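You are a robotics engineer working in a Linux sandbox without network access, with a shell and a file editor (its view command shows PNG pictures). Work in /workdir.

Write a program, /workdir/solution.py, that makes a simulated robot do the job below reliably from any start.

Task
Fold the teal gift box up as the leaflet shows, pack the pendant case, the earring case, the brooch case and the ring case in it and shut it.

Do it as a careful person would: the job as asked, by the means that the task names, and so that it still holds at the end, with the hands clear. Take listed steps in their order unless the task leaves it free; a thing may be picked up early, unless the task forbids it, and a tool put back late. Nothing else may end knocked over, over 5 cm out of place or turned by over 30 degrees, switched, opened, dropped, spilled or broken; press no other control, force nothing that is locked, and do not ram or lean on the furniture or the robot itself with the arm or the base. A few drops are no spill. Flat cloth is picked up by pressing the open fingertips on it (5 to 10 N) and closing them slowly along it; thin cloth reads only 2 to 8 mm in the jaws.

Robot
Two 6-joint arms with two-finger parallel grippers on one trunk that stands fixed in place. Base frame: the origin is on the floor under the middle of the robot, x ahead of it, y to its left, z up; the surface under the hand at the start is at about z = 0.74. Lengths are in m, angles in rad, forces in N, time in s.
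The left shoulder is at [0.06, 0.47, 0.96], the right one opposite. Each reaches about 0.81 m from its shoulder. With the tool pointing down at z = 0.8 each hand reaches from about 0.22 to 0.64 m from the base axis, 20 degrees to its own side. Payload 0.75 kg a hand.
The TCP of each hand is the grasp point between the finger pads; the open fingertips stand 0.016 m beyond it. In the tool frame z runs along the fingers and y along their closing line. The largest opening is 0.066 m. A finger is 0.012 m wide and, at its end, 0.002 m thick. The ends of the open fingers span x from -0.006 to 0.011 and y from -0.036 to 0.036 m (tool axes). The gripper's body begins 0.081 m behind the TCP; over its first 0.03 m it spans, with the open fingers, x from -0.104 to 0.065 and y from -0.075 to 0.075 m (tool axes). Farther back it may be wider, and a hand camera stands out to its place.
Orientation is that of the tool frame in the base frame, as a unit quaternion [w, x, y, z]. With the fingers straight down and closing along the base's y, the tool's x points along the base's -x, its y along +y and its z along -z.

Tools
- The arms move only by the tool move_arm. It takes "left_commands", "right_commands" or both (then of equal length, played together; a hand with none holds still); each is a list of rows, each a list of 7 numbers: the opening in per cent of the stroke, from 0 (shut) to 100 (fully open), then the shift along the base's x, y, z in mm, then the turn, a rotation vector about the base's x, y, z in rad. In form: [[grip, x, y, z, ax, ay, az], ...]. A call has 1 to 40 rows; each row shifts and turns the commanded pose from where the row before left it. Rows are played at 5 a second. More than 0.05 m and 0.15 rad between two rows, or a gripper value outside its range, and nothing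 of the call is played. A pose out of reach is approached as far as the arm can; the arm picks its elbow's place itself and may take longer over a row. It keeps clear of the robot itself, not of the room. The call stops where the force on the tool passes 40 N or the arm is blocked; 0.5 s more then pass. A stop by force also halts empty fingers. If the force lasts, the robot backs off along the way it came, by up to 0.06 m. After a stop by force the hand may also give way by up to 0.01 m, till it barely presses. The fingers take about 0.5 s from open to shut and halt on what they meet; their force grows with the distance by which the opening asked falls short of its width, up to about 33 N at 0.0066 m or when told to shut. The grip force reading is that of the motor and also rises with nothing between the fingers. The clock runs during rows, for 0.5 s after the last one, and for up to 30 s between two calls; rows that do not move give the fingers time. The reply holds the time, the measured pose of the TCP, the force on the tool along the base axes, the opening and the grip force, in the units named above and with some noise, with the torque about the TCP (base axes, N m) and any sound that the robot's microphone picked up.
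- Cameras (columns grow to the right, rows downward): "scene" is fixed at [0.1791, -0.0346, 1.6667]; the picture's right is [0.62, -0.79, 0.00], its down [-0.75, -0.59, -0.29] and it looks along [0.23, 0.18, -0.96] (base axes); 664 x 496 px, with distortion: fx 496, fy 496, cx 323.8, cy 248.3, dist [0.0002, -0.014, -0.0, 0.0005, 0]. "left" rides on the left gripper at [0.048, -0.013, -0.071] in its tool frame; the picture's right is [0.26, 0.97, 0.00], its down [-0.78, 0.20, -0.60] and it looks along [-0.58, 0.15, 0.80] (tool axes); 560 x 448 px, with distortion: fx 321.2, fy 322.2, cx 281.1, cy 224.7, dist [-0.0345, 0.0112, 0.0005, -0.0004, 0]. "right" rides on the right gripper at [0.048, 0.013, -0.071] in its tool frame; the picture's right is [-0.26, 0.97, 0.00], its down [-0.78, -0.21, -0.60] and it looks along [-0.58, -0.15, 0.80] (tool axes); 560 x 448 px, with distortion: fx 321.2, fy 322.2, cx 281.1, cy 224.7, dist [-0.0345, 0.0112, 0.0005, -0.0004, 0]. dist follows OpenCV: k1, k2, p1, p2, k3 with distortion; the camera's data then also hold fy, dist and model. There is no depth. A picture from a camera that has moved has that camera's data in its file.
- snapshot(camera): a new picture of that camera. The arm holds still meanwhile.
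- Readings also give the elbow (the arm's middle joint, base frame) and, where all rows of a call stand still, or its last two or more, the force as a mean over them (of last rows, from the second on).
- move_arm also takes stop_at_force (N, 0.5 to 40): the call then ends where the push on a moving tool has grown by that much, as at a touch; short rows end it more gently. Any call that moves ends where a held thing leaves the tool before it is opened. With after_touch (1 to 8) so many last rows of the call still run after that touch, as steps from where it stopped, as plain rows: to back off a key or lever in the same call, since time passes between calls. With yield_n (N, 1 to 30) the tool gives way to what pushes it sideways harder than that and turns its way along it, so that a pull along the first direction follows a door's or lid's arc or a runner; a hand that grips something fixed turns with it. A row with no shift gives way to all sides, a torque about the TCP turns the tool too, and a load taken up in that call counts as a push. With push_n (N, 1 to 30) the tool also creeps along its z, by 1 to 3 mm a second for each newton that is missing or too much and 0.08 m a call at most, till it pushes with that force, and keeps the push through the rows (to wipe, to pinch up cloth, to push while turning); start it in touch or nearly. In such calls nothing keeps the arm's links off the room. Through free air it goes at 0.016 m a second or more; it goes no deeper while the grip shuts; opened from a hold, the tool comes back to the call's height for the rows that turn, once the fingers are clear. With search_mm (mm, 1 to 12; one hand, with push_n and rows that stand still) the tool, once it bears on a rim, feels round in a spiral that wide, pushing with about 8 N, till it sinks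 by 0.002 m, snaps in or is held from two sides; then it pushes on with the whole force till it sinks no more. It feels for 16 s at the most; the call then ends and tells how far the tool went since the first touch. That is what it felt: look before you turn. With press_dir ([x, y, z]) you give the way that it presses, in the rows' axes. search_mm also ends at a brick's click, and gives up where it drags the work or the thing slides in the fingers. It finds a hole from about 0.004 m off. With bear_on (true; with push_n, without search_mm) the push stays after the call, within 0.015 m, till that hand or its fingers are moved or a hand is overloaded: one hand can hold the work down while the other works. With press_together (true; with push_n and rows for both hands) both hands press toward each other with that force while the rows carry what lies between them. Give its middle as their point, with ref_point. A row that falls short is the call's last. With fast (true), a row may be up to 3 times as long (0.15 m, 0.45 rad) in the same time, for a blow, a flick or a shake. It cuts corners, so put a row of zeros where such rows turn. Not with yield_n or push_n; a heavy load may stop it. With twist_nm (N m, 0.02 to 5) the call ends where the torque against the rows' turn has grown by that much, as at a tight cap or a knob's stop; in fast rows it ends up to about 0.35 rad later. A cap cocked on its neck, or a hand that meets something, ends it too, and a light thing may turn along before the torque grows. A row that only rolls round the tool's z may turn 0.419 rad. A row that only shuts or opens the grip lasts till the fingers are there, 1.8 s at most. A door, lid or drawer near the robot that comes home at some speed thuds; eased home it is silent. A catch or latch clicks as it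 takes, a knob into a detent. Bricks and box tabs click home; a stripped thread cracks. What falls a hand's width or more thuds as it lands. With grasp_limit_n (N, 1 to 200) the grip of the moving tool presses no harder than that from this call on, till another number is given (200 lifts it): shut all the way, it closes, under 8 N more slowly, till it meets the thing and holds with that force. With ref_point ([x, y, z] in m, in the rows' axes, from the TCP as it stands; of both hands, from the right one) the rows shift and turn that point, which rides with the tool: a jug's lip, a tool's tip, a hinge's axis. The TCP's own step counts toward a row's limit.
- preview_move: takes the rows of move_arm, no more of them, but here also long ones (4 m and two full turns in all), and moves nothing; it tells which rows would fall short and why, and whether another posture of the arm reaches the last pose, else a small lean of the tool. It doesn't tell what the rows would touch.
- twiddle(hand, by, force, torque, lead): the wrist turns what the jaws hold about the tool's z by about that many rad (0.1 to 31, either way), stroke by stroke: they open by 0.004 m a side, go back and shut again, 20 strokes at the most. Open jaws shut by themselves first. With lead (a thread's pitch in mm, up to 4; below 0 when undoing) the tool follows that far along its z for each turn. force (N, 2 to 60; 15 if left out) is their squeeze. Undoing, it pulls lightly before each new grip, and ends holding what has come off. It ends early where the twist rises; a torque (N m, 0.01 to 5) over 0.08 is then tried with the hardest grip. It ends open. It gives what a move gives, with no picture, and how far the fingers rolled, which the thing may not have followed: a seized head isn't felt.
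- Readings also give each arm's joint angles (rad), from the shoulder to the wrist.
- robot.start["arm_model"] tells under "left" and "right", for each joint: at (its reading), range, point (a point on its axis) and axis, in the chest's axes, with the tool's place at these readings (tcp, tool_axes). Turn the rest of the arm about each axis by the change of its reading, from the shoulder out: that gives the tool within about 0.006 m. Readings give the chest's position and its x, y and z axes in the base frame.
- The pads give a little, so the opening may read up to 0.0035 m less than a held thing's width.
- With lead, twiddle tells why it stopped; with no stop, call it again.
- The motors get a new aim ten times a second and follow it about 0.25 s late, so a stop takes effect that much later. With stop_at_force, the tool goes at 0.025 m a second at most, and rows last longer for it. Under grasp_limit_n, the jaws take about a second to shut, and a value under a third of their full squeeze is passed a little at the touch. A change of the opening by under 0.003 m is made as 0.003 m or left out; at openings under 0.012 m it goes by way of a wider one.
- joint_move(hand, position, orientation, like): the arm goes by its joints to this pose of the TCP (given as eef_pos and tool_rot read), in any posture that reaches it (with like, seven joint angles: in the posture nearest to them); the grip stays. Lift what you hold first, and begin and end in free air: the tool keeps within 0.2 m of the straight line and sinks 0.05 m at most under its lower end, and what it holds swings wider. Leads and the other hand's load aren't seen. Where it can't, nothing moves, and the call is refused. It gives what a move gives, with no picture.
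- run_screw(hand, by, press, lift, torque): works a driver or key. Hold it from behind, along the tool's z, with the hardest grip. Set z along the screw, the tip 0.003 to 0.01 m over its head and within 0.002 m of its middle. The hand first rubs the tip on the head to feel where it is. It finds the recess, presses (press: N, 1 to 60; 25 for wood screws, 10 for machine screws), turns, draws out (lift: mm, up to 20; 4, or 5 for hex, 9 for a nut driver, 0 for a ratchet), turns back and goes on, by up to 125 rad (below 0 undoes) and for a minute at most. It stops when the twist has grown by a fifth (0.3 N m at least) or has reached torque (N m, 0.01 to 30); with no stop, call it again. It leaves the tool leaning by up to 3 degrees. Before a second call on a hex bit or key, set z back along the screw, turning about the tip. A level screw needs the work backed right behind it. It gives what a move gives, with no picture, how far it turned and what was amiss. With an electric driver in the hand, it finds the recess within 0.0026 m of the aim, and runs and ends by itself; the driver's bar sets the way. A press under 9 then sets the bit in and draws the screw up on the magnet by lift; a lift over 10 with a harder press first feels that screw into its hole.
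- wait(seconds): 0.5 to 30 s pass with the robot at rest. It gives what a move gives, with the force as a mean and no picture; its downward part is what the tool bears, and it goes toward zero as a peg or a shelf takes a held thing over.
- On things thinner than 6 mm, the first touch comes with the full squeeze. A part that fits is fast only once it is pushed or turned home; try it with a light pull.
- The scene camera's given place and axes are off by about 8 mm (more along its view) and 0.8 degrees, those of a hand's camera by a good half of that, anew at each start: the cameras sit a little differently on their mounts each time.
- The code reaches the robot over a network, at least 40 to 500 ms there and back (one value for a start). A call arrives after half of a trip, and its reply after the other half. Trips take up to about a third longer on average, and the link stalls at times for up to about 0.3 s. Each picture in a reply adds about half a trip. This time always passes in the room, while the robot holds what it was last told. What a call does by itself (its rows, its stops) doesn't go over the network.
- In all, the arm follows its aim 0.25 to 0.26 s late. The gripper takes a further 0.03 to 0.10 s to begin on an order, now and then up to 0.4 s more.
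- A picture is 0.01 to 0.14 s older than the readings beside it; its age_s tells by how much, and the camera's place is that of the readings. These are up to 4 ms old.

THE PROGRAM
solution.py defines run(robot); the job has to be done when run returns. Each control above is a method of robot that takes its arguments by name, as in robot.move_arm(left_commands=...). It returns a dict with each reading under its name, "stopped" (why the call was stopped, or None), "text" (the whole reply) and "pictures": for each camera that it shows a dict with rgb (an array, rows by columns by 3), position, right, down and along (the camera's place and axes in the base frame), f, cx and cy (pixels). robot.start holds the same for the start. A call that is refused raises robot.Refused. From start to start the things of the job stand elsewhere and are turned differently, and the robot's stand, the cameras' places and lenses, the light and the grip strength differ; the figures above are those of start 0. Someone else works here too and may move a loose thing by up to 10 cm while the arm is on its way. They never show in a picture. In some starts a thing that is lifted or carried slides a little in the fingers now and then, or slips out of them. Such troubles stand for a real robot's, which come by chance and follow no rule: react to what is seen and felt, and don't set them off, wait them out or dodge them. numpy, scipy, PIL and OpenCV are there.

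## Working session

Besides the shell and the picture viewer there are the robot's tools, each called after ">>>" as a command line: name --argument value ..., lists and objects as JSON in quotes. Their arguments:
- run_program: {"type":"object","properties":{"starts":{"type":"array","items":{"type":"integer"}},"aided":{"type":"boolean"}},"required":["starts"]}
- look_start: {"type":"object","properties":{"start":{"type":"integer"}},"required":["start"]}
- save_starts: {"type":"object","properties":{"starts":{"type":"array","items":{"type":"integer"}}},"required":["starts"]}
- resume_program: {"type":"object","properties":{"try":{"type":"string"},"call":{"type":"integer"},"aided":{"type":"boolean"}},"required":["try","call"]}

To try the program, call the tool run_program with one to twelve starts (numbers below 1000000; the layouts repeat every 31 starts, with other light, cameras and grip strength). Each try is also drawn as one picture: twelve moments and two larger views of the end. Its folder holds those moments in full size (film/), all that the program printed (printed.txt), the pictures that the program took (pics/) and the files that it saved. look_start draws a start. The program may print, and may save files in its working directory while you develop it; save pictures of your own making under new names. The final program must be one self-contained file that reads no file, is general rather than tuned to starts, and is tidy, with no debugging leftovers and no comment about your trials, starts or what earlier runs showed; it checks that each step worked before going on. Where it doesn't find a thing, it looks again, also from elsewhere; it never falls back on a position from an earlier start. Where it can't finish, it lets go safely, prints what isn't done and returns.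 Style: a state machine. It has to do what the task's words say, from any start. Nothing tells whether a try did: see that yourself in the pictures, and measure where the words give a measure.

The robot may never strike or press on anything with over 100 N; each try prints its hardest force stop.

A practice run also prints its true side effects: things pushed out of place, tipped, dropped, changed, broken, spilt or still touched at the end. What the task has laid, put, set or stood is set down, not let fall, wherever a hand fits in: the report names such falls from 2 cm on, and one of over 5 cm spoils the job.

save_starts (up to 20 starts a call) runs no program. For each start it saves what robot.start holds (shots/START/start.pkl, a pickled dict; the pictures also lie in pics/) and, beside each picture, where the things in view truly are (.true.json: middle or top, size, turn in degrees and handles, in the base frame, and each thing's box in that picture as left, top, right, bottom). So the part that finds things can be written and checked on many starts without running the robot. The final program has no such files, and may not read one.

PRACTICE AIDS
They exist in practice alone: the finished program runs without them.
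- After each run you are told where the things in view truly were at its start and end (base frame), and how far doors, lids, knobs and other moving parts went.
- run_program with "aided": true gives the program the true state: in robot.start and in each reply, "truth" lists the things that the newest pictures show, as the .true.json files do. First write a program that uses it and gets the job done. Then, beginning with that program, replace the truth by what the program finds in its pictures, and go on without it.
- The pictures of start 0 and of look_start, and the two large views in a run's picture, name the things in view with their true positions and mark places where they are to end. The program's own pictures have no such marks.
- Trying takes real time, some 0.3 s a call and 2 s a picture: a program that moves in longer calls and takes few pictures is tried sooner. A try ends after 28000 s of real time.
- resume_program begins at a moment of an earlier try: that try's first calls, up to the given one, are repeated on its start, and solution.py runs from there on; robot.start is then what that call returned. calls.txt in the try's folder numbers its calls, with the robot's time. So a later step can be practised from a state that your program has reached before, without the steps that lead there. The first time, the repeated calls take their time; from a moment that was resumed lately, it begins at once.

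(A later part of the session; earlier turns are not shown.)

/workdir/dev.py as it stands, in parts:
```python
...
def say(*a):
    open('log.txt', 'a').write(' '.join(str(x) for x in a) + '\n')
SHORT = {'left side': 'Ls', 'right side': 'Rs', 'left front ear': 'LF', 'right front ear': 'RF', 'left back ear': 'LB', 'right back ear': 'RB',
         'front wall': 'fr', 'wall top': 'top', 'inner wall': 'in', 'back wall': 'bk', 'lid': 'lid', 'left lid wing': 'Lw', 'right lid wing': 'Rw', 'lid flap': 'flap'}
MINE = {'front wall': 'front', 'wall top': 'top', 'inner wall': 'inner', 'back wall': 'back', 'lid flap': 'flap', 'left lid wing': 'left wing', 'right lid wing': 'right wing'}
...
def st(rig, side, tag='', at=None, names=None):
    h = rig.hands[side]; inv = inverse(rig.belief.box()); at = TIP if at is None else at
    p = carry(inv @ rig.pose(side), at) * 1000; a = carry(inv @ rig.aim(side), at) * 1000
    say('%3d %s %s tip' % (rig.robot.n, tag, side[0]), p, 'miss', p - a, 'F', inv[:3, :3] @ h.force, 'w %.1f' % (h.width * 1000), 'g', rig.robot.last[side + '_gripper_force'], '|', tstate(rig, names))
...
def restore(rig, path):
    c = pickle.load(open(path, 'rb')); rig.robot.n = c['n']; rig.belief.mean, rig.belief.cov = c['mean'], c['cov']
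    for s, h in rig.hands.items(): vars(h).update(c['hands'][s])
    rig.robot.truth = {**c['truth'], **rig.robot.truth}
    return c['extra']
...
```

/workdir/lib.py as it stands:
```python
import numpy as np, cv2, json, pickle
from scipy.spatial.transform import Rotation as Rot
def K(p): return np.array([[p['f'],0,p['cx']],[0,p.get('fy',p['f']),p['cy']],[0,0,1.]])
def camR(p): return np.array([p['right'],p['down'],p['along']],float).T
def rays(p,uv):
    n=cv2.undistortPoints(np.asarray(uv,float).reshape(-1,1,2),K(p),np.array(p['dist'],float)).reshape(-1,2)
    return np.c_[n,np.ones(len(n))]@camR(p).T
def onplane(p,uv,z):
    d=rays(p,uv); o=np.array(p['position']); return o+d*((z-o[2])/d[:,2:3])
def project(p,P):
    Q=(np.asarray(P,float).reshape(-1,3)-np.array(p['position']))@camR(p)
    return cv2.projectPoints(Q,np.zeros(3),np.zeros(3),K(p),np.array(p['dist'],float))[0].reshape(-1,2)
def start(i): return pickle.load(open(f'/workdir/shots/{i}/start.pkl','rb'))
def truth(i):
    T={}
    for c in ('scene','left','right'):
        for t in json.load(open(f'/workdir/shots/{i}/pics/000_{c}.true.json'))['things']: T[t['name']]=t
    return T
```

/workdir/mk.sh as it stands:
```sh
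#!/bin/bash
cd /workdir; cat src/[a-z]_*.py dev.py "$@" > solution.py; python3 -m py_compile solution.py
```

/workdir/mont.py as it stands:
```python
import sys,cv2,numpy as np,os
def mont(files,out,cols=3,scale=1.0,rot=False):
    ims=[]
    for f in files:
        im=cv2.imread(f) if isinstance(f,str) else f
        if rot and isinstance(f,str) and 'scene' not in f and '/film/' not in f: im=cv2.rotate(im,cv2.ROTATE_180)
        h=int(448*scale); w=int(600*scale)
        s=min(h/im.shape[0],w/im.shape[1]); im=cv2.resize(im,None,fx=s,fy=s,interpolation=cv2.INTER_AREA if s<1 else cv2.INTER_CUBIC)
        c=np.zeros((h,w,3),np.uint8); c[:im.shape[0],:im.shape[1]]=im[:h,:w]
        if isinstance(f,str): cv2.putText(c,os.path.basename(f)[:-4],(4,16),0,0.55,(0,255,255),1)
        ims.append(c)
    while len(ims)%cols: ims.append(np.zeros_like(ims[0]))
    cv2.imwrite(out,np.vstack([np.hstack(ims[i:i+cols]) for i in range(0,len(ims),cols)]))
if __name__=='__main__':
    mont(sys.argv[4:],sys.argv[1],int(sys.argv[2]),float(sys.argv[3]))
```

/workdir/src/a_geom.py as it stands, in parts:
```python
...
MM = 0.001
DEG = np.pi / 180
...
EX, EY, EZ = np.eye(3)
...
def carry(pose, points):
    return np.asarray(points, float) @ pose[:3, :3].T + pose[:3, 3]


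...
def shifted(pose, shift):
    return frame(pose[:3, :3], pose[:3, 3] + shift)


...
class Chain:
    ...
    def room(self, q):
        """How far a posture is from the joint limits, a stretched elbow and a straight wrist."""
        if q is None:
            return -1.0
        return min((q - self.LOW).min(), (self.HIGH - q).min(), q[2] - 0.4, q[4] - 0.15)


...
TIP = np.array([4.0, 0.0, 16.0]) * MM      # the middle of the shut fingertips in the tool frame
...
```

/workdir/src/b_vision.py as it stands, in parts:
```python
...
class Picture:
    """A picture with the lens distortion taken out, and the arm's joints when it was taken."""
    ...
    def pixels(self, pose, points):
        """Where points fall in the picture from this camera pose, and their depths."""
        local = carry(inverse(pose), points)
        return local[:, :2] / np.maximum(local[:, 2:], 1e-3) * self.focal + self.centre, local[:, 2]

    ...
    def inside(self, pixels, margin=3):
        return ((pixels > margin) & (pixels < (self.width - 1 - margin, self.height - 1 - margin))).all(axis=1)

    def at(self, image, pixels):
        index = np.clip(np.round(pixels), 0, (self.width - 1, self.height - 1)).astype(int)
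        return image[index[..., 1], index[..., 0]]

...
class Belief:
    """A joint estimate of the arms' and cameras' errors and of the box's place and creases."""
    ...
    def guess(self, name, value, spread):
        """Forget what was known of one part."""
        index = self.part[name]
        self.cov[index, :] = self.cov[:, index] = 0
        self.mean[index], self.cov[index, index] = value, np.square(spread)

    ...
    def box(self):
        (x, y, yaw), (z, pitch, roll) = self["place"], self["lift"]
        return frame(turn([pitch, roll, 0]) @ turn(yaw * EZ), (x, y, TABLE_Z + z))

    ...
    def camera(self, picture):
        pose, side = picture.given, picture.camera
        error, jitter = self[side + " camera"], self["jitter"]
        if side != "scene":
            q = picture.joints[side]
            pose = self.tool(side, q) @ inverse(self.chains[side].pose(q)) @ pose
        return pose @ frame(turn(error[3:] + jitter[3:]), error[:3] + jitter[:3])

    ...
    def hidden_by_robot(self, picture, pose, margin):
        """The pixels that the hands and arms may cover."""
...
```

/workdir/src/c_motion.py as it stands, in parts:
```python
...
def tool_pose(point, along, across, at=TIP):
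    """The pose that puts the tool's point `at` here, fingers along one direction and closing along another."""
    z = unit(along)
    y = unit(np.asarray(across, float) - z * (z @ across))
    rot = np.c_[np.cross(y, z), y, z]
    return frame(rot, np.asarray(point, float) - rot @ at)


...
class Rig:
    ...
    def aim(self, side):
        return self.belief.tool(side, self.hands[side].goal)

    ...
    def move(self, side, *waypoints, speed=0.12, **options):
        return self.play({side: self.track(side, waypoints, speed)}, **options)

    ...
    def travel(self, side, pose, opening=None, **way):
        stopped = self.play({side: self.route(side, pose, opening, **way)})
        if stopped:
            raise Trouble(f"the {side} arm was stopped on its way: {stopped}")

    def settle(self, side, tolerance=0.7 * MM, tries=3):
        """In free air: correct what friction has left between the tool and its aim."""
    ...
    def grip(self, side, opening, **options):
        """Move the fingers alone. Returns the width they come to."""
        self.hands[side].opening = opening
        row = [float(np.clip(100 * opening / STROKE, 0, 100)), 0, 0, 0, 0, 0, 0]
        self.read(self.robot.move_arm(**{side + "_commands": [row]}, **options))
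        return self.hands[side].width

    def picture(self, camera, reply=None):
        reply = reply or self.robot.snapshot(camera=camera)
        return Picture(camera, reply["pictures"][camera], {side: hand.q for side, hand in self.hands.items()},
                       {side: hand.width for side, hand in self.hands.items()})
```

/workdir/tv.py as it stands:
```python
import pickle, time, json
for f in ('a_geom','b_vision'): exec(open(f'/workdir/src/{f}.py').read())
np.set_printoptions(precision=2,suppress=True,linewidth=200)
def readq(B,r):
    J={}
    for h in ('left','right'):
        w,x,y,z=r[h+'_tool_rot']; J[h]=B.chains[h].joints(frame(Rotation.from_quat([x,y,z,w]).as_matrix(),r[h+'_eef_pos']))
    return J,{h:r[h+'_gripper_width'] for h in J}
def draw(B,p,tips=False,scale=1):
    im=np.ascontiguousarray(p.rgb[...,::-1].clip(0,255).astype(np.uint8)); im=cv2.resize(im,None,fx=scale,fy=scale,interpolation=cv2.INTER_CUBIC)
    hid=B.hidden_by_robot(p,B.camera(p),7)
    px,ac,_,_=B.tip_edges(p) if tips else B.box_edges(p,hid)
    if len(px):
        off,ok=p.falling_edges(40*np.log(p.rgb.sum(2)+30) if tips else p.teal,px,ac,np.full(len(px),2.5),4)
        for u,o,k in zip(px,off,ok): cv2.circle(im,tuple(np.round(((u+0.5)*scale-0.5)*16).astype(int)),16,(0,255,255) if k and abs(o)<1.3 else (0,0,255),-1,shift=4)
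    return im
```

```bash
cd /workdir && cat runs/011_start0/log.txt | cut -c1-190; tail -3 runs/011_start0/calls.txt
```

```text
[np.float64(1.0), np.float64(1.0)] ['182/183', '304/317', '58/58']
  1 anchor l tip [-10.1  11.1 217.5] miss [-0.5 -0.4  0.1] F [-0.8 -1.8 -1.6] w 66.0 g 0.0 | box 368 236 741 y-91 t0
  2 anchor r tip [339.3 -29.3 239.8] miss [-0.   0.  -0.1] F [-0.   0.4 -1.3] w 66.0 g 0.1 | box 368 236 741 y-91 t0
left 0.3 0 0 [299.7 234.3 944.8] room 0.36
  3 view l tip [ -6.  -84.9 194.1] miss [1.  1.1 0.1] F [-6.  -5.  -0.8] w 66.0 g 0.0 | box 368 236 741 y-91 t0
  6 settled l tip [ -8.6 -86.4 194.8] miss [-1.6 -0.4  0.8] F [-3.3 -4.9 -1. ] w 66.0 g 0.0 | box 368 236 741 y-91 t0
180/186 place [374.8 234.3 -90.8] [3.6 4.4 0.6]
left 0.26 0.5 1.5 [303.  218.1 902.6] room 0.70
  8 view l tip [ 29.3 -76.7 151.6] miss [-0.4 -1.4 -1. ] F [1.6 0.9 1.9] w 66.0 g 0.0 | box 368 236 741 y-91 t0
 11 settled l tip [ 30.  -75.1 153.1] miss [0.2 0.2 0.4] F [ 0.6 -0.6 -3.8] w 66.0 g 0.1 | box 368 236 741 y-91 t0
187/190 place [374.8 234.8 -90.8] [3.6 4.1 0.6]
left 0.26 0.5 -1.5 [312.2 344.  865.3] room 0.52
 13 view l tip [-115.7  -53.1  116.7] miss [0.1 0.1 1.3] F [-0.6 -0.   1.8] w 66.0 g 0.1 | box 368 236 741 y-91 t0
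 16 settled l tip [-114.2  -52.6  116.2] miss [1.6 0.5 0.8] F [ 0.3  0.2 -3.8] w 66.0 g 0.1 | box 368 236 741 y-91 t0
217/231 place [376.2 234.2 -90.8] [3.5 4.  0.6]
left 0.2 0.3 2.6 [391.6 227.1 858.2] room 0.39
 19 view l tip [ 22.2  21.5 110.7] miss [ 2.3 -0.9 -0.3] F [0.3 1.7 2.4] w 66.0 g 0.0 | box 368 236 741 y-91 t0
 22 settled l tip [ 19.   22.1 110.1] miss [-0.9 -0.3 -0.9] F [ 1.6  3.9 -2.9] w 66.0 g 0.0 | box 368 236 741 y-91 t0
129/137 place [375.2 235.6 -90.8] [3.4 4.  0.6]
left 0.2 0.9 0 [269.4 275.7 774.8] room -0.01
right 0.33 0.9 0 [238.4  48.5 832.7] room 0.59
 25 view r tip [ 187.3 -132.5   79.1] miss [-1.   1.3  2.9] F [-3.   0.6  1.4] w 66.0 g 0.0 | box 368 236 741 y-91 t0
 28 settled r tip [ 190.1 -135.5   74.5] miss [ 1.7 -1.7 -1.7] F [-5.1  1.3 -2.7] w 66.0 g 0.1 | box 368 236 741 y-91 t0
201/226 place [376.1 237.2 -90.6] [2.8 3.2 0.4]
right 0.3 1.1 0.8 [298.5  30.8 766.2] room 0.42
right 0.3 1.1 -0.8 [230.3  93.4 823.6] room 0.39
 30 view r tip [ 139.8 -147.8   67.8] miss [ 3.2  2.3 -3.2] F [-1.1  0.3  1.4] w 66.0 g 0.0 | box 368 236 741 y-91 t0
 33 settled r tip [ 136.7 -152.6   70.9] miss [ 0.1 -2.5 -0.1] F [ 6.4 -3.1  1.3] w 66.0 g 0.0 | box 368 236 741 y-91 t0
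249/269 place [377.  238.1 -90.4] [2.4 2.8 0.3]
== checkpoint cal call 36
0.4 0.76 0 left hand would fall short: row 8, 9, 10, 11, 12, 13, 14, 15, 16, 17, 18, 19, 20, 21, 22, 23, 24, 25, 26 (row 8: the arm would meet the robot's body; 
0.4 0.76 1.57 left hand would fall short: row 6, 7, 8, 9, 10, 11, 12, 13, 14, 15, 16, 17, 18, 19, 20, 21, 22, 23, 24, 25, 26 (row 6: the arm would meet the robot's 
0.4 0.82 0 left hand would fall short: row 12, 13, 14, 15, 16, 17, 18, 19, 20, 21, 22, 23, 24, 25, 26 (row 12: the arm would meet the robot's body; short by 0.00
0.4 0.82 1.57 left hand would fall short: row 9, 10, 11, 12, 13, 14, 15, 16, 17, 18, 19, 20, 21, 22, 23, 24, 25, 26 (row 9: the arm would meet the robot's body; sho
0.25 0.76 0 left hand would fall short: row 8, 9, 10, 11, 12, 13, 14, 15, 16, 17, 18, 19, 20, 21, 22, 23, 24, 25, 26 (row 8: the arm would meet the robot's body; 
0.25 0.76 1.57 left hand would fall short: row 6, 7, 8, 9, 10, 11, 12, 13, 14, 15, 16, 17, 18, 19, 20, 21, 22, 23, 24, 25, 26 (row 6: the arm would meet the robot's 
0.25 0.82 0 left hand would fall short: row 12, 13, 14, 15, 16, 17, 18, 19, 20, 21, 22, 23, 24, 25, 26 (row 12: the arm would meet the robot's body; short by 0.00
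0.25 0.82 1.57 left hand would fall short: row 9, 10, 11, 12, 13, 14, 15, 16, 17, 18, 19, 20, 21, 22, 23, 24, 25, 26 (row 9: the arm would meet the robot's body; sho
0.1 0.76 0 left hand would fall short: row 8, 9, 10, 11, 12, 13, 14, 15, 16, 17, 18, 19, 20, 21, 22, 23, 24, 25, 26 (row 8: the arm would meet the robot's body; 
0.1 0.76 1.57 left hand would fall short: row 6, 7, 8, 9, 10, 11, 12, 13, 14, 15, 16, 17, 18, 19, 20, 21, 22, 23, 24, 25, 26 (row 6: the arm would meet the robot's 
0.1 0.82 0 left hand would fall short: row 13, 14, 15, 16, 17, 18, 19, 20, 21, 22, 23, 24, 25, 26 (row 13: the arm would meet the robot's body; short by 0.013 m 
0.1 0.82 1.57 left hand would fall short: row 9, 10, 11, 12, 13, 14, 15, 16, 17, 18, 19, 20, 21, 22, 23, 24, 25, 26 (row 9: the arm would meet the robot's body; sho
0.0 0.76 0 left hand would fall short: row 8, 9, 10, 11, 12, 13, 14, 15, 16, 17, 18, 19, 20, 21, 22, 23, 24, 25, 26 (row 8: the arm would meet the robot's body; 
0.0 0.76 1.57 left hand would fall short: row 6, 7, 8, 9, 10, 11, 12, 13, 14, 15, 16, 17, 18, 19, 20, 21, 22, 23, 24, 25, 26 (row 6: the arm would meet the robot's 
0.0 0.82 0 left hand would fall short: row 12, 13, 14, 15, 16, 17, 18, 19, 20, 21, 22, 23, 24, 25, 26 (row 12: the arm would meet the robot's body; short by 0.00
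0.0 0.82 1.57 left hand would fall short: row 9, 10, 11, 12, 13, 14, 15, 16, 17, 18, 19, 20, 21, 22, 23, 24, 25, 26 (row 9: the arm would meet the robot's body; sho
 37 over l tip [-2.3  0.5 18.2] miss [-2.3  0.5  3.2] F [1.3 0.6 1.7] w 0.0 g 25.3 | box 368 236 741 y-91 t0
 40 settled l tip [ 0.9  2.6 17. ] miss [0.9 2.6 2. ] F [-1.8 -3.4  1.9] w 0.0 g 25.8 | box 368 236 741 y-91 t0
 41 down l tip [0.5 0.6 6.8] miss [0.5 0.6 0.8] F [-3.  -4.2  2.1] w 0.0 g 25.7 | box 368 236 741 y-91 t0
 42 down l tip [1.6 1.2 5.6] miss [1.6 1.2 2.6] F [-1.3 -2.8  1.7] w 0.0 g 26.1 | box 368 236 741 y-91 t0
 43 down l tip [2.  1.8 3.4] miss [2.  1.8 3.4] F [-2.7 -3.7  4. ] w 0.0 g 26.1 | box 368 236 741 y-91 t0
 44 down l tip [2.4 2.2 3.3] miss [2.4 2.2 6.3] F [-5.3 -5.4 12.4] w 0.0 g 25.6 | box 368 236 741 y-91 t0
 45 down l tip [2.7 2.2 3.1] miss [2.7 2.2 9.1] F [-6.2 -7.3 17.1] w 0.0 g 26.0 | box 368 236 741 y-91 t0
 46 over l tip [-61.1  40.   18.9] miss [-1.1  0.   3.9] F [-0.   0.7  1.9] w 0.0 g 25.5 | box 368 235 741 y-91 t0
 49 settled l tip [-58.   41.8  15.4] miss [2.  1.8 0.4] F [1.6 2.1 0.6] w 0.0 g 26.1 | box 368 235 741 y-91 t0
 50 down l tip [-59.   40.4   6. ] miss [1.  0.4 0. ] F [-0.2  1.8  2.8] w 0.0 g 25.7 | box 368 235 741 y-91 t0
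 51 down l tip [-59.1  39.8   3.5] miss [ 0.9 -0.2  0.5] F [-0.1 -1.1  7.8] w 0.0 g 25.4 | box 369 235 741 y-91 t0
 52 down l tip [-59.1  39.9   3.3] miss [ 0.9 -0.1  3.3] F [-1.5 -3.1 17.4] w 0.0 g 25.6 | box 369 235 741 y-91 t0
 53 down l tip [-59.2  40.    3.2] miss [0.8 0.  6.2] F [-2.8 -6.9 21.6] w 0.0 g 25.4 | box 369 235 741 y-91 t0
 54 down l tip [-58.8  40.4   3.3] miss [1.2 0.4 9.3] F [-3.7 -9.7 25. ] w 0.0 g 25.3 | box 369 235 741 y-91 t0
 55 over l tip [-150.2   -0.8   15.3] miss [-0.2 -0.8  0.3] F [1.  2.3 2.3] w 0.0 g 26.0 | box 369 235 741 y-91 t0
 57 settled l tip [-150.    -0.3   15.5] miss [ 0.  -0.3  0.5] F [-0.5 -1.4 -4. ] w 0.0 g 25.9 | box 369 235 741 y-91 t0
 58 down l tip [-149.9   -0.1    4.8] miss [ 0.1 -0.1 -1.2] F [-0.5 -3.1  2. ] w 0.0 g 25.8 | box 369 235 741 y-91 t0
 59 down l tip [-149.8    0.2    2. ] miss [ 0.2  0.2 -1. ] F [-1.7 -3.2  2.4] w 0.0 g 25.9 | box 369 235 741 y-91 t0
 60 down l tip [-150.1    0.7    0.1] miss [-0.1  0.7  0.1] F [-2.9 -6.8  9.5] w 0.0 g 26.0 | box 369 235 741 y-91 t0
 61 down l tip [-150.1    0.8    0. ] miss [-0.1  0.8  3. ] F [-4.2 -9.9 19.3] w 0.0 g 25.8 | box 369 235 741 y-91 t0
 62 down l tip [-150.2    0.9   -0.1] miss [-0.2  0.9  5.9] F [ -6.  -13.4  25.9] w 0.0 g 25.6 | box 369 235 741 y-91 t0
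76 102.6 s move_arm
77 103.7 s move_arm
78 104.7 s move_arm
```

```bash
cd /workdir && cat > ex.py <<'EOF'
def bp(rig, x, y, z): return carry(rig.belief.box(), np.array([x, y, z]) * MM)
def bv(rig, *v): return rig.belief.box()[:3, :3] @ np.array(v, float)
def best(rig, side, make):
    """make(sign) -> list of poses; returns the sign with more room"""
    r = {s: rig.room(side, *make(s)) for s in (1, -1)}
    s = max(r, key=r.get); say('room', {k: round(v, 2) for k, v in r.items()}); return s
def tot(r): return '%d/%d' % tuple(np.sum(list(r.values()), 0))
def bearing(rig, side, p):
    d = p - rig.hands[side].chain.shoulder
    return np.arctan2(d[1], d[0])
def shot(rig, cam, tag):
    p = rig.picture(cam); cv2.imwrite('s_%s.png' % tag, p.rgb[..., ::-1].clip(0, 255).astype(np.uint8)); return p
def sync(rig):
    """dev: take crease angles from the truth"""
    for k in SHORT:
        t = rig.robot.truth.get('teal gift box ' + k)
        if t: rig.belief.guess(MINE.get(k, k), t['now'] * DEG, 3 * DEG)
EOF
cat > e3.py <<'EOF'
def test(rig):
    restore(rig, '/workdir/runs/011_start0/ck_cal.pkl'); B = rig.belief; L = 'left'
    def pose(s, ax, tilt, op, z=3.0, y=0):
        # inner finger's tip at ax; tilt lifts the outer finger
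        out = bv(rig, -np.cos(tilt), 0, np.sin(tilt)); along = bv(rig, -np.sin(tilt), 0, -np.cos(tilt))
        return tool_pose(bp(rig, ax, y, z), along, s * out, at=TIP - s * op / 2 * EY)
    s = best(rig, L, lambda s: [pose(s, -75, t, 0.056) for t in (0, 0.5)])
    t0 = -3 / 56
    rig.travel(L, pose(s, -75, t0, 0.056, 12), 0.056); rig.settle(L, tries=1); st(rig, L, 'over')
    rig.move(L, pose(s, -75, t0, 0.056, -3), speed=0.03); st(rig, L, 'down'); shot(rig, L, 'a'); rig.picture('scene')
    rig.grip(L, 0.0, grasp_limit_n=4); st(rig, L, 'pinch')
    w = rig.hands[L].width
    for t in (0, 3, 6, 10, 15, 20, 25):
        rig.move(L, pose(s, -75 - (56 - w * 1000) / 2, t * DEG, w, -3), speed=0.03); st(rig, L, 'tilt %d' % t)
        if t in (6, 25): shot(rig, L, 'b%d' % t); rig.picture('scene')
    rig.grip(L, 0.04); st(rig, L, 'open')
    rig.move(L, shifted(rig.aim(L), 0.08 * EZ)); st(rig, L, 'up'); shot(rig, L, 'c'); rig.picture('scene'); st(rig, L, 'up')
EOF
./mk.sh ex.py e3.py
```

```text
(no output)
```

>>> resume_program --try "011_start0" --call 36 --aided true

```text
start 0: the program ran to its end; ended at 94 s after 21 calls; force stops 0; side effects: none; picture: runs/012_start0/film.png
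truly, at the start (base frame, m): teal gift box middle [0.368, 0.236, 0.741], turned -91.0 degrees; pendant case middle [0.354, -0.055, 0.752], turned -20.0 degrees; teal gift box inside top [0.369, 0.236, 0.743], turned -91.0 degrees; earring case middle [0.428, -0.088, 0.752], turned -30.0 degrees; brooch case middle [0.386, 0.018, 0.752], turned -27.0 degrees; ring case middle [0.461, -0.015, 0.752], turned -16.0 degrees; teal gift box back wall middle [0.454, 0.235, 0.741], turned to -0.0 degrees (shut 90.0, open 0.0); teal gift box left side middle [0.369, 0.343, 0.741], turned to 0.0 degrees (shut 90.0, open 0.0); teal gift box front wall middle [0.281, 0.237, 0.741], turned to -0.0 degrees (shut 90.0, open 0.0); teal gift box right side middle [0.366, 0.13, 0.741], turned to 0.0 degrees (shut 90.0, open 0.0); teal gift box left back ear middle [0.455, 0.342, 0.741], turned to 0.0 degrees (shut 90.0, open 0.0); teal gift box wall top middle [0.257, 0.238, 0.741], turned to -0.0 degrees (shut 90.0, open 0.0); teal gift box right back ear middle [0.452, 0.129, 0.741], turned to 0.0 degrees (shut 90.0, open 0.0); order tray middle [0.406, -0.035, 0.744], turned -24.0 degrees; teal gift box left front ear middle [0.281, 0.344, 0.741], turned to -0.0 degrees (shut 90.0, open 0.0); teal gift box lid middle [0.536, 0.235, 0.741], turned to -0.0 degrees (shut 90.0, open 0.0)
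truly, at the end (base frame, m): teal gift box middle [0.372, 0.253, 0.741], turned -91.0 degrees; pendant case middle [0.354, -0.055, 0.752], turned -20.0 degrees; teal gift box inside top [0.374, 0.253, 0.743], turned -91.0 degrees; earring case middle [0.428, -0.088, 0.752], turned -30.0 degrees; brooch case middle [0.386, 0.018, 0.752], turned -27.0 degrees; ring case middle [0.461, -0.015, 0.752], turned -16.0 degrees; teal gift box left side middle [0.375, 0.36, 0.742], turned to 1.0 degrees (shut 90.0, open 0.0); teal gift box left back ear middle [0.461, 0.358, 0.742], turned to 0.8 degrees (shut 90.0, open 0.0); teal gift box left front ear middle [0.286, 0.362, 0.742], turned to 0.0 degrees (shut 90.0, open 0.0); teal gift box back wall middle [0.459, 0.252, 0.742], turned to 0.1 degrees (shut 90.0, open 0.0); teal gift box front wall middle [0.286, 0.255, 0.742], turned to 0.3 degrees (shut 90.0, open 0.0); teal gift box wall top middle [0.262, 0.256, 0.742], turned to 0.0 degrees (shut 90.0, open 0.0); teal gift box inner wall middle [0.239, 0.256, 0.742], turned to -0.0 degrees (shut 90.0, open 0.0); teal gift box left lid wing middle [0.545, 0.347, 0.742], turned to 0.0 degrees (shut 90.0, open 0.0); teal gift box right side middle [0.37, 0.147, 0.742], turned to 0.1 degrees (shut 90.0, open 0.0); teal gift box lid middle [0.541, 0.25, 0.742], turned to -0.2 degrees (shut 90.0, open 0.0)
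truly, parts that move: teal gift box back wall turns from 90 (shut) to 0 (open) degrees: -0 at the start, -0 to 0.2 on the way, 0.1 at the end; teal gift box left side turns from 90 (shut) to 0 (open) degrees: 0 at the start, 0 to 1.5 on the way, 1 at the end; teal gift box front wall turns from 90 (shut) to 0 (open) degrees: -0 at the start, -0 to 0.3 on the way, 0.3 at the end; teal gift box right side turns from 90 (shut) to 0 (open) degrees: 0 at the start, 0 to 0.1 on the way, 0.1 at the end; teal gift box left back ear turns from 90 (shut) to 0 (open) degrees: 0 at the start, 0 to 0.8 on the way, 0.8 at the end; teal gift box wall top turns from 90 (shut) to 0 (open) degrees: -0 at the start, -0 to -0 on the way, 0 at the end; teal gift box right back ear turns from 90 (shut) to 0 (open) degrees: 0 at the start, 0 to 0.6 on the way, 0.6 at the end; teal gift box left front ear turns from 90 (shut) to 0 (open) degrees: -0 at the start, -0 to -0 on the way, 0 at the end
```

```bash
cd /workdir && cat runs/012_start0/log.txt | cut -c1-190; python3 mont.py v/a.png 2 1 runs/012_start0/s_a.png runs/012_start0/s_b6.png runs/012_start0/s_b25.png runs/012_start0/s_c.png
```

```text
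room {1: np.float64(0.47), -1: np.float64(0.26)}
 38 over l tip [-104.    -1.8    8.5] miss [-1.  -1.8 -2. ] F [-1.7 -3.3  2.5] w 56.1 g 0.1 | box 368 236 741 y-91 t0
 39 down l tip [-104.2   -1.2    1.3] miss [-1.2 -1.2  5.8] F [ -5.9 -13.3  25.5] w 56.4 g 1.1 | box 368 236 741 y-91 t0
 42 pinch l tip [-105.9   -0.4    1.2] miss [-2.9 -0.4  5.7] F [ -9.5 -15.5  33. ] w 52.1 g 3.0 | box 369 240 741 y-90 t0
 43 tilt 0 l tip [-103.2    2.7    2.7] miss [-0.2  2.7  5.7] F [-6.1 -9.8 21.4] w 49.5 g 3.4 | box 371 239 741 y-91 t0 Ls 2
 44 tilt 3 l tip [-102.5    2.9    4.3] miss [0.5 2.9 6. ] F [-3.6 -8.1 16.5] w 48.5 g 0.1 | box 371 238 741 y-91 t0 Ls 1
 45 tilt 6 l tip [-97.6   3.5   4.5] miss [5.2 3.5 4.8] F [ 1.  -4.4 11.6] w 30.4 g 1.7 | box 372 242 741 y-91 t0 Ls 1
 48 tilt 10 l tip [-101.     2.6    3. ] miss [1.6 2.6 1.5] F [-0.8 -4.   5.4] w 0.0 g 26.3 | box 371 260 741 y-91 t0 Ls 1
 49 tilt 15 l tip [-102.2    1.2    3.5] miss [-0.   1.2 -0.3] F [-3.  -3.7  2. ] w 0.0 g 25.6 | box 371 261 741 y-91 t0 Ls 1
 50 tilt 20 l tip [-102.     0.2    5.4] miss [-0.6  0.2 -0.5] F [-2.8 -4.2  1.6] w 0.0 g 25.8 | box 371 261 741 y-91 t0 Ls 1
 51 tilt 25 l tip [-99.7   0.6   8. ] miss [0.9 0.6 0. ] F [-3.6 -3.2  2.2] w 0.0 g 25.5 | box 371 261 741 y-91 t0 Ls 1
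 54 open l tip [-102.1    3.1   12.1] miss [-1.5  3.1  4.1] F [-2.8 -0.3 11.7] w 38.6 g 0.0 | box 373 254 741 y-91 t0 Ls 1 LB 1 RB 1
 55 up l tip [-100.3   -0.4   90.8] miss [ 0.3 -0.4  2.8] F [-1.  -0.2 -3.9] w 39.9 g 0.1 | box 372 253 741 y-91 t0 Ls 1 LB 1 RB 1?
 57 up l tip [-100.3   -0.4   90.8] miss [ 0.3 -0.4  2.8] F [-1.  -0.2 -3.9] w 39.9 g 0.1 | box 372 253 741 y-91 t0 Ls 1 LB 1 RB 1?
```

View /workdir/v/a.png

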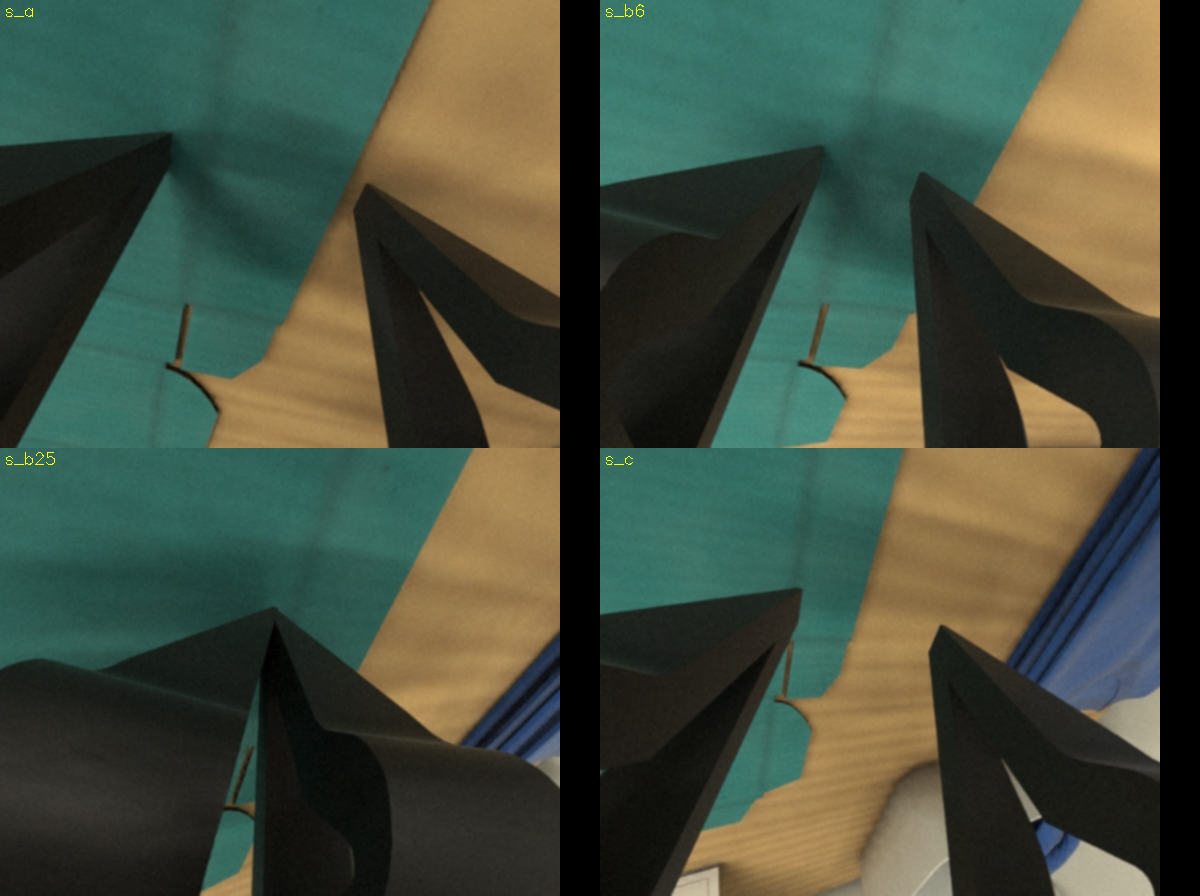

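```bash
cd /workdir && cat > e3.py <<'EOF'
def test(rig):
    restore(rig, '/workdir/runs/011_start0/ck_cal.pkl'); B = rig.belief; L = 'left'
    def pose(s, ax, tilt, op, z=3.0, y=0):
        # inner finger's tip at ax; tilt lifts the outer finger
        out = bv(rig, -np.cos(tilt), 0, np.sin(tilt)); along = bv(rig, -np.sin(tilt), 0, -np.cos(tilt))
        return tool_pose(bp(rig, ax, y, z), along, s * out, at=TIP - s * op / 2 * EY)
    s = best(rig, L, lambda s: [pose(s, -75, t, 0.056) for t in (0, 0.5)])
    t0 = -3 / 56
    rig.travel(L, pose(s, -75, t0, 0.056, 12), 0.056); st(rig, L, 'over')
    rig.move(L, pose(s, -75, t0, 0.056, -3), speed=0.03); st(rig, L, 'down')
    rig.grip(L, 0.0, grasp_limit_n=14); st(rig, L, 'pinch')
    w = rig.hands[L].width
    for t in (-1, 1, 3, 6, 10, 15, 20, 25):
        rig.move(L, pose(s, -75 - (56 - w * 1000) / 2, t * DEG, w, -3 - min(t+3, 6)), speed=0.03); st(rig, L, 'tilt %d' % t)
        if t in (3, 10, 25): shot(rig, L, 'b%d' % t)
        if rig.hands[L].width < 0.01: break
    rig.grip(L, 0.04); st(rig, L, 'open')
    rig.move(L, shifted(rig.aim(L), 0.08 * EZ)); st(rig, L, 'up'); shot(rig, L, 'c'); rig.picture('scene'); st(rig, L, 'up')
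EOF
./mk.sh ex.py e3.py
```

```text
(no output)
```

>>> resume_program --try "011_start0" --call 36 --aided true

```text
start 0: the program ran to its end; ended at 94 s after 18 calls; force stops 0; side effects: none; picture: runs/013_start0/film.png
truly, at the start (base frame, m): teal gift box middle [0.368, 0.236, 0.741], turned -91.0 degrees; pendant case middle [0.354, -0.055, 0.752], turned -20.0 degrees; teal gift box inside top [0.369, 0.236, 0.743], turned -91.0 degrees; earring case middle [0.428, -0.088, 0.752], turned -30.0 degrees; brooch case middle [0.386, 0.018, 0.752], turned -27.0 degrees; ring case middle [0.461, -0.015, 0.752], turned -16.0 degrees; teal gift box back wall middle [0.454, 0.235, 0.741], turned to -0.0 degrees (shut 90.0, open 0.0); teal gift box left side middle [0.369, 0.343, 0.741], turned to 0.0 degrees (shut 90.0, open 0.0); teal gift box front wall middle [0.281, 0.237, 0.741], turned to -0.0 degrees (shut 90.0, open 0.0); teal gift box right side middle [0.366, 0.13, 0.741], turned to 0.0 degrees (shut 90.0, open 0.0); teal gift box left back ear middle [0.455, 0.342, 0.741], turned to 0.0 degrees (shut 90.0, open 0.0); teal gift box wall top middle [0.257, 0.238, 0.741], turned to -0.0 degrees (shut 90.0, open 0.0); teal gift box right back ear middle [0.452, 0.129, 0.741], turned to 0.0 degrees (shut 90.0, open 0.0); order tray middle [0.406, -0.035, 0.744], turned -24.0 degrees; teal gift box left front ear middle [0.281, 0.344, 0.741], turned to -0.0 degrees (shut 90.0, open 0.0); teal gift box lid middle [0.536, 0.235, 0.741], turned to -0.0 degrees (shut 90.0, open 0.0)
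truly, at the end (base frame, m): teal gift box middle [0.373, 0.234, 0.741], turned -92.0 degrees; pendant case middle [0.354, -0.055, 0.752], turned -20.0 degrees; teal gift box inside top [0.375, 0.234, 0.743], turned -92.0 degrees; earring case middle [0.428, -0.088, 0.752], turned -30.0 degrees; brooch case middle [0.386, 0.018, 0.752], turned -27.0 degrees; ring case middle [0.461, -0.015, 0.752], turned -16.0 degrees; teal gift box left side middle [0.377, 0.34, 0.745], turned to 11.0 degrees (shut 90.0, open 0.0); teal gift box left front ear middle [0.289, 0.343, 0.745], turned to 0.0 degrees (shut 90.0, open 0.0); teal gift box left back ear middle [0.463, 0.336, 0.745], turned to 0.3 degrees (shut 90.0, open 0.0); teal gift box front wall middle [0.286, 0.237, 0.742], turned to 0.4 degrees (shut 90.0, open 0.0); teal gift box back wall middle [0.46, 0.23, 0.742], turned to 0.1 degrees (shut 90.0, open 0.0); teal gift box wall top middle [0.263, 0.238, 0.742], turned to 0.0 degrees (shut 90.0, open 0.0); teal gift box inner wall middle [0.24, 0.239, 0.742], turned to 0.0 degrees (shut 90.0, open 0.0); teal gift box left lid wing middle [0.547, 0.324, 0.742], turned to 0.1 degrees (shut 90.0, open 0.0); teal gift box lid middle [0.541, 0.227, 0.742], turned to -0.2 degrees (shut 90.0, open 0.0); polishing cloth middle [0.408, -0.297, 0.756], its own corners [[0.324, -0.263, 0.741], [0.304, -0.345, 0.742], [0.474, -0.295, 0.741], [0.445, -0.172, 0.741]], 32% lying open
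truly, parts that move: teal gift box back wall turns from 90 (shut) to 0 (open) degrees: -0 at the start, -0 to 0.2 on the way, 0.1 at the end; teal gift box left side turns from 90 (shut) to 0 (open) degrees: 0 at the start, 0 to 30.4 on the way, 11 at the end; teal gift box front wall turns from 90 (shut) to 0 (open) degrees: -0 at the start, -0 to 0.4 on the way, 0.4 at the end; teal gift box right side turns from 90 (shut) to 0 (open) degrees: 0 at the start, 0 to 0 on the way, 0 at the end; teal gift box left back ear turns from 90 (shut) to 0 (open) degrees: 0 at the start, 0 to 0.3 on the way, 0.3 at the end; teal gift box wall top turns from 90 (shut) to 0 (open) degrees: -0 at the start, -0 to -0 on the way, 0 at the end; teal gift box right back ear turns from 90 (shut) to 0 (open) degrees: 0 at the start, 0 to 0 on the way, 0 at the end; teal gift box left front ear turns from 90 (shut) to 0 (open) degrees: -0 at the start, -0 to -0 on the way, 0 at the end
```

```bash
cd /workdir && cat runs/013_start0/log.txt | cut -c1-190; python3 mont.py v/a.png 2 1 runs/013_start0/s_*.png
```

```text
room {1: np.float64(0.47), -1: np.float64(0.26)}
 37 over l tip [-103.6   -1.5   12.6] miss [-0.6 -1.5  2. ] F [1.1 2.  2.2] w 56.1 g 0.3 | box 368 236 741 y-91 t0
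 38 down l tip [-103.4   -1.5    1.5] miss [-0.4 -1.5  6. ] F [-2.6 -3.4 16.2] w 56.4 g 1.1 | box 368 236 741 y-91 t0
 39 pinch l tip [-106.7   -0.9    1.3] miss [-3.7 -0.9  5.8] F [-6.8 -4.  26. ] w 48.5 g 11.0 | box 368 241 741 y-91 t0
 40 tilt -1 l tip [-103.4    3.7    2.4] miss [-0.4  3.7  7.8] F [-5.3 -8.5 15. ] w 46.5 g 12.7 | box 371 237 741 y-92 t0 Ls 3
 41 tilt 1 l tip [-103.    4.    3.] miss [0.  4.  9.6] F [ -5.8 -11.9  21.6] w 46.5 g 12.6 | box 371 237 741 y-92 t0 Ls 5
 42 tilt 3 l tip [-102.7    4.9    3.8] miss [ 0.2  4.9 11.6] F [ -7.6 -11.6  25.7] w 46.2 g 12.1 | box 372 237 741 y-92 t0 Ls 7
 44 tilt 6 l tip [-102.1    5.4    5.3] miss [ 0.8  5.4 11.8] F [ -6.5 -12.   23.4] w 46.2 g 11.9 | box 372 236 741 y-92 t0 Ls 11
 45 tilt 10 l tip [-101.6    5.8    6.9] miss [ 1.   5.8 11.7] F [ -4.1 -11.3  23.8] w 45.9 g 12.7 | box 372 236 741 y-92 t0 Ls 15
 47 tilt 15 l tip [-100.6    6.1    8.7] miss [ 1.6  6.1 11.5] F [-4.3 -9.4 22. ] w 45.5 g 12.9 | box 373 236 741 y-92 t0 Ls 21
 48 tilt 20 l tip [-99.9   6.2  11. ] miss [ 1.6  6.2 11.7] F [-4.9 -8.7 21.4] w 44.9 g 11.3 | box 373 236 741 y-92 t0 Ls 27
 49 tilt 25 l tip [-102.1    6.5   12. ] miss [-1.4  6.5 10.8] F [-9.1 -4.8 18.7] w 38.6 g 9.9 | box 373 236 741 y-92 t0 Ls 30
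 51 open l tip [-103.4    7.5   13.2] miss [-2.7  7.5 11.9] F [1.  1.5 1.7] w 40.6 g 0.0 | box 373 234 741 y-92 t0 Ls 11
 52 up l tip [-100.6   -0.3   84.2] miss [ 0.1 -0.3  2.9] F [-0.7 -0.4 -3.1] w 40.6 g 0.1 | box 373 234 741 y-92 t0 Ls 11
 54 up l tip [-100.6   -0.3   84.2] miss [ 0.1 -0.3  2.9] F [-0.7 -0.4 -3.1] w 40.6 g 0.1 | box 373 234 741 y-92 t0 Ls 11
```

View /workdir/v/a.png

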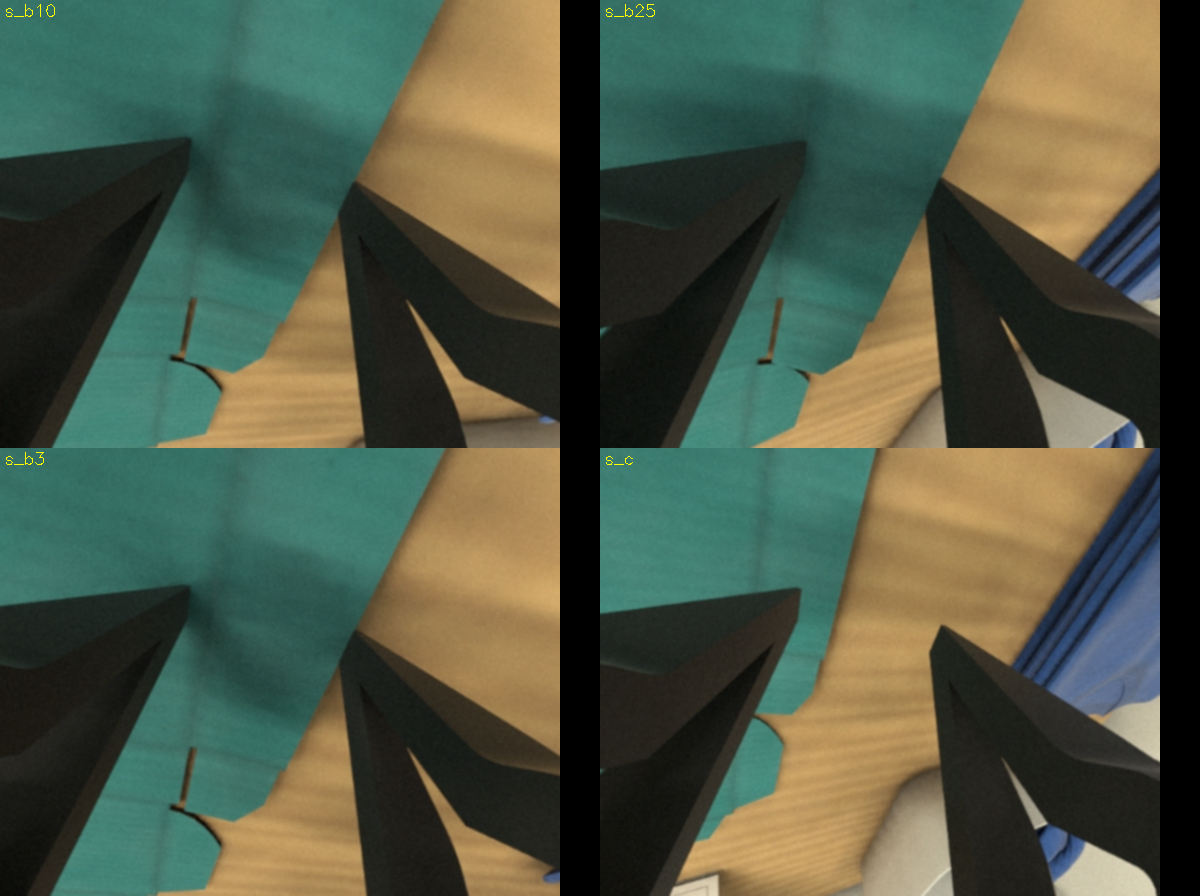

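```bash
cd /workdir && cat > lay.py <<'EOF'
from tv import *
import lib, collections
names=collections.Counter()
for i in range(31):
    for k in lib.truth(i): names[k]+=1
print({k:v for k,v in names.items() if 'teal' not in k})
T=lib.truth(0)
for k,v in T.items():
    if 'teal' not in k and 'case' not in k: print(v)
ims=[]
cell=0.004
xs,ys=np.meshgrid(np.arange(0.95,0.05,-cell),np.arange(0.75,-0.5,-cell),indexing='ij')
G=np.c_[xs.ravel(),ys.ravel(),np.full(xs.size,0.742)]
for i in range(31):
    s=lib.start(i); B=Belief(); J,O=readq(B,s); im=np.zeros((xs.size,3))
    for c in ('scene','right','left'):
        p=Picture(c,s['pictures'][c],J,O); pose=B.camera(p); px,d=p.pixels(pose,G)
        ok=(d>0.05)&p.inside(px)&~p.at(B.hidden_by_robot(p,pose,3),px)
        if c!='scene': ok&=(d<0.45)|(im.sum(1)==0)
        im[ok]=p.at(p.rgb,px)[ok]
    im=np.ascontiguousarray(im.reshape(*xs.shape,3)[...,::-1].clip(0,255).astype(np.uint8))
    for x in np.arange(0.2,0.9,0.1):
        for y in np.arange(-0.4,0.71,0.1): cv2.circle(im,(int((0.75-y)/cell),int((0.95-x)/cell)),2 if abs(y)<0.01 or abs(x-0.4)<0.01 else 1,(255,255,255),-1)
    cv2.putText(im,str(i),(3,14),0,0.5,(0,255,255),1); ims.append(im)
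ims.append(im*0)
for k in range(2): cv2.imwrite('v/m%d.png'%k,np.vstack([np.hstack(ims[16*k+j:16*k+j+4]) for j in range(0,16,4)]))
EOF
python3 lay.py
```

```text
{'pendant case': 31, 'earring case': 31, 'brooch case': 31, 'ring case': 31, 'order tray': 25, 'polishing cloth': 6}
{'name': 'order tray', 'centre': [0.406, -0.035, 0.744], 'size': [0.18, 0.18, 0.009], 'yaw': -24.0, 'tilt': 0, 'foot_top_z': [0.74, 0.749], 'box': [261, -4, 492, 198]}
```

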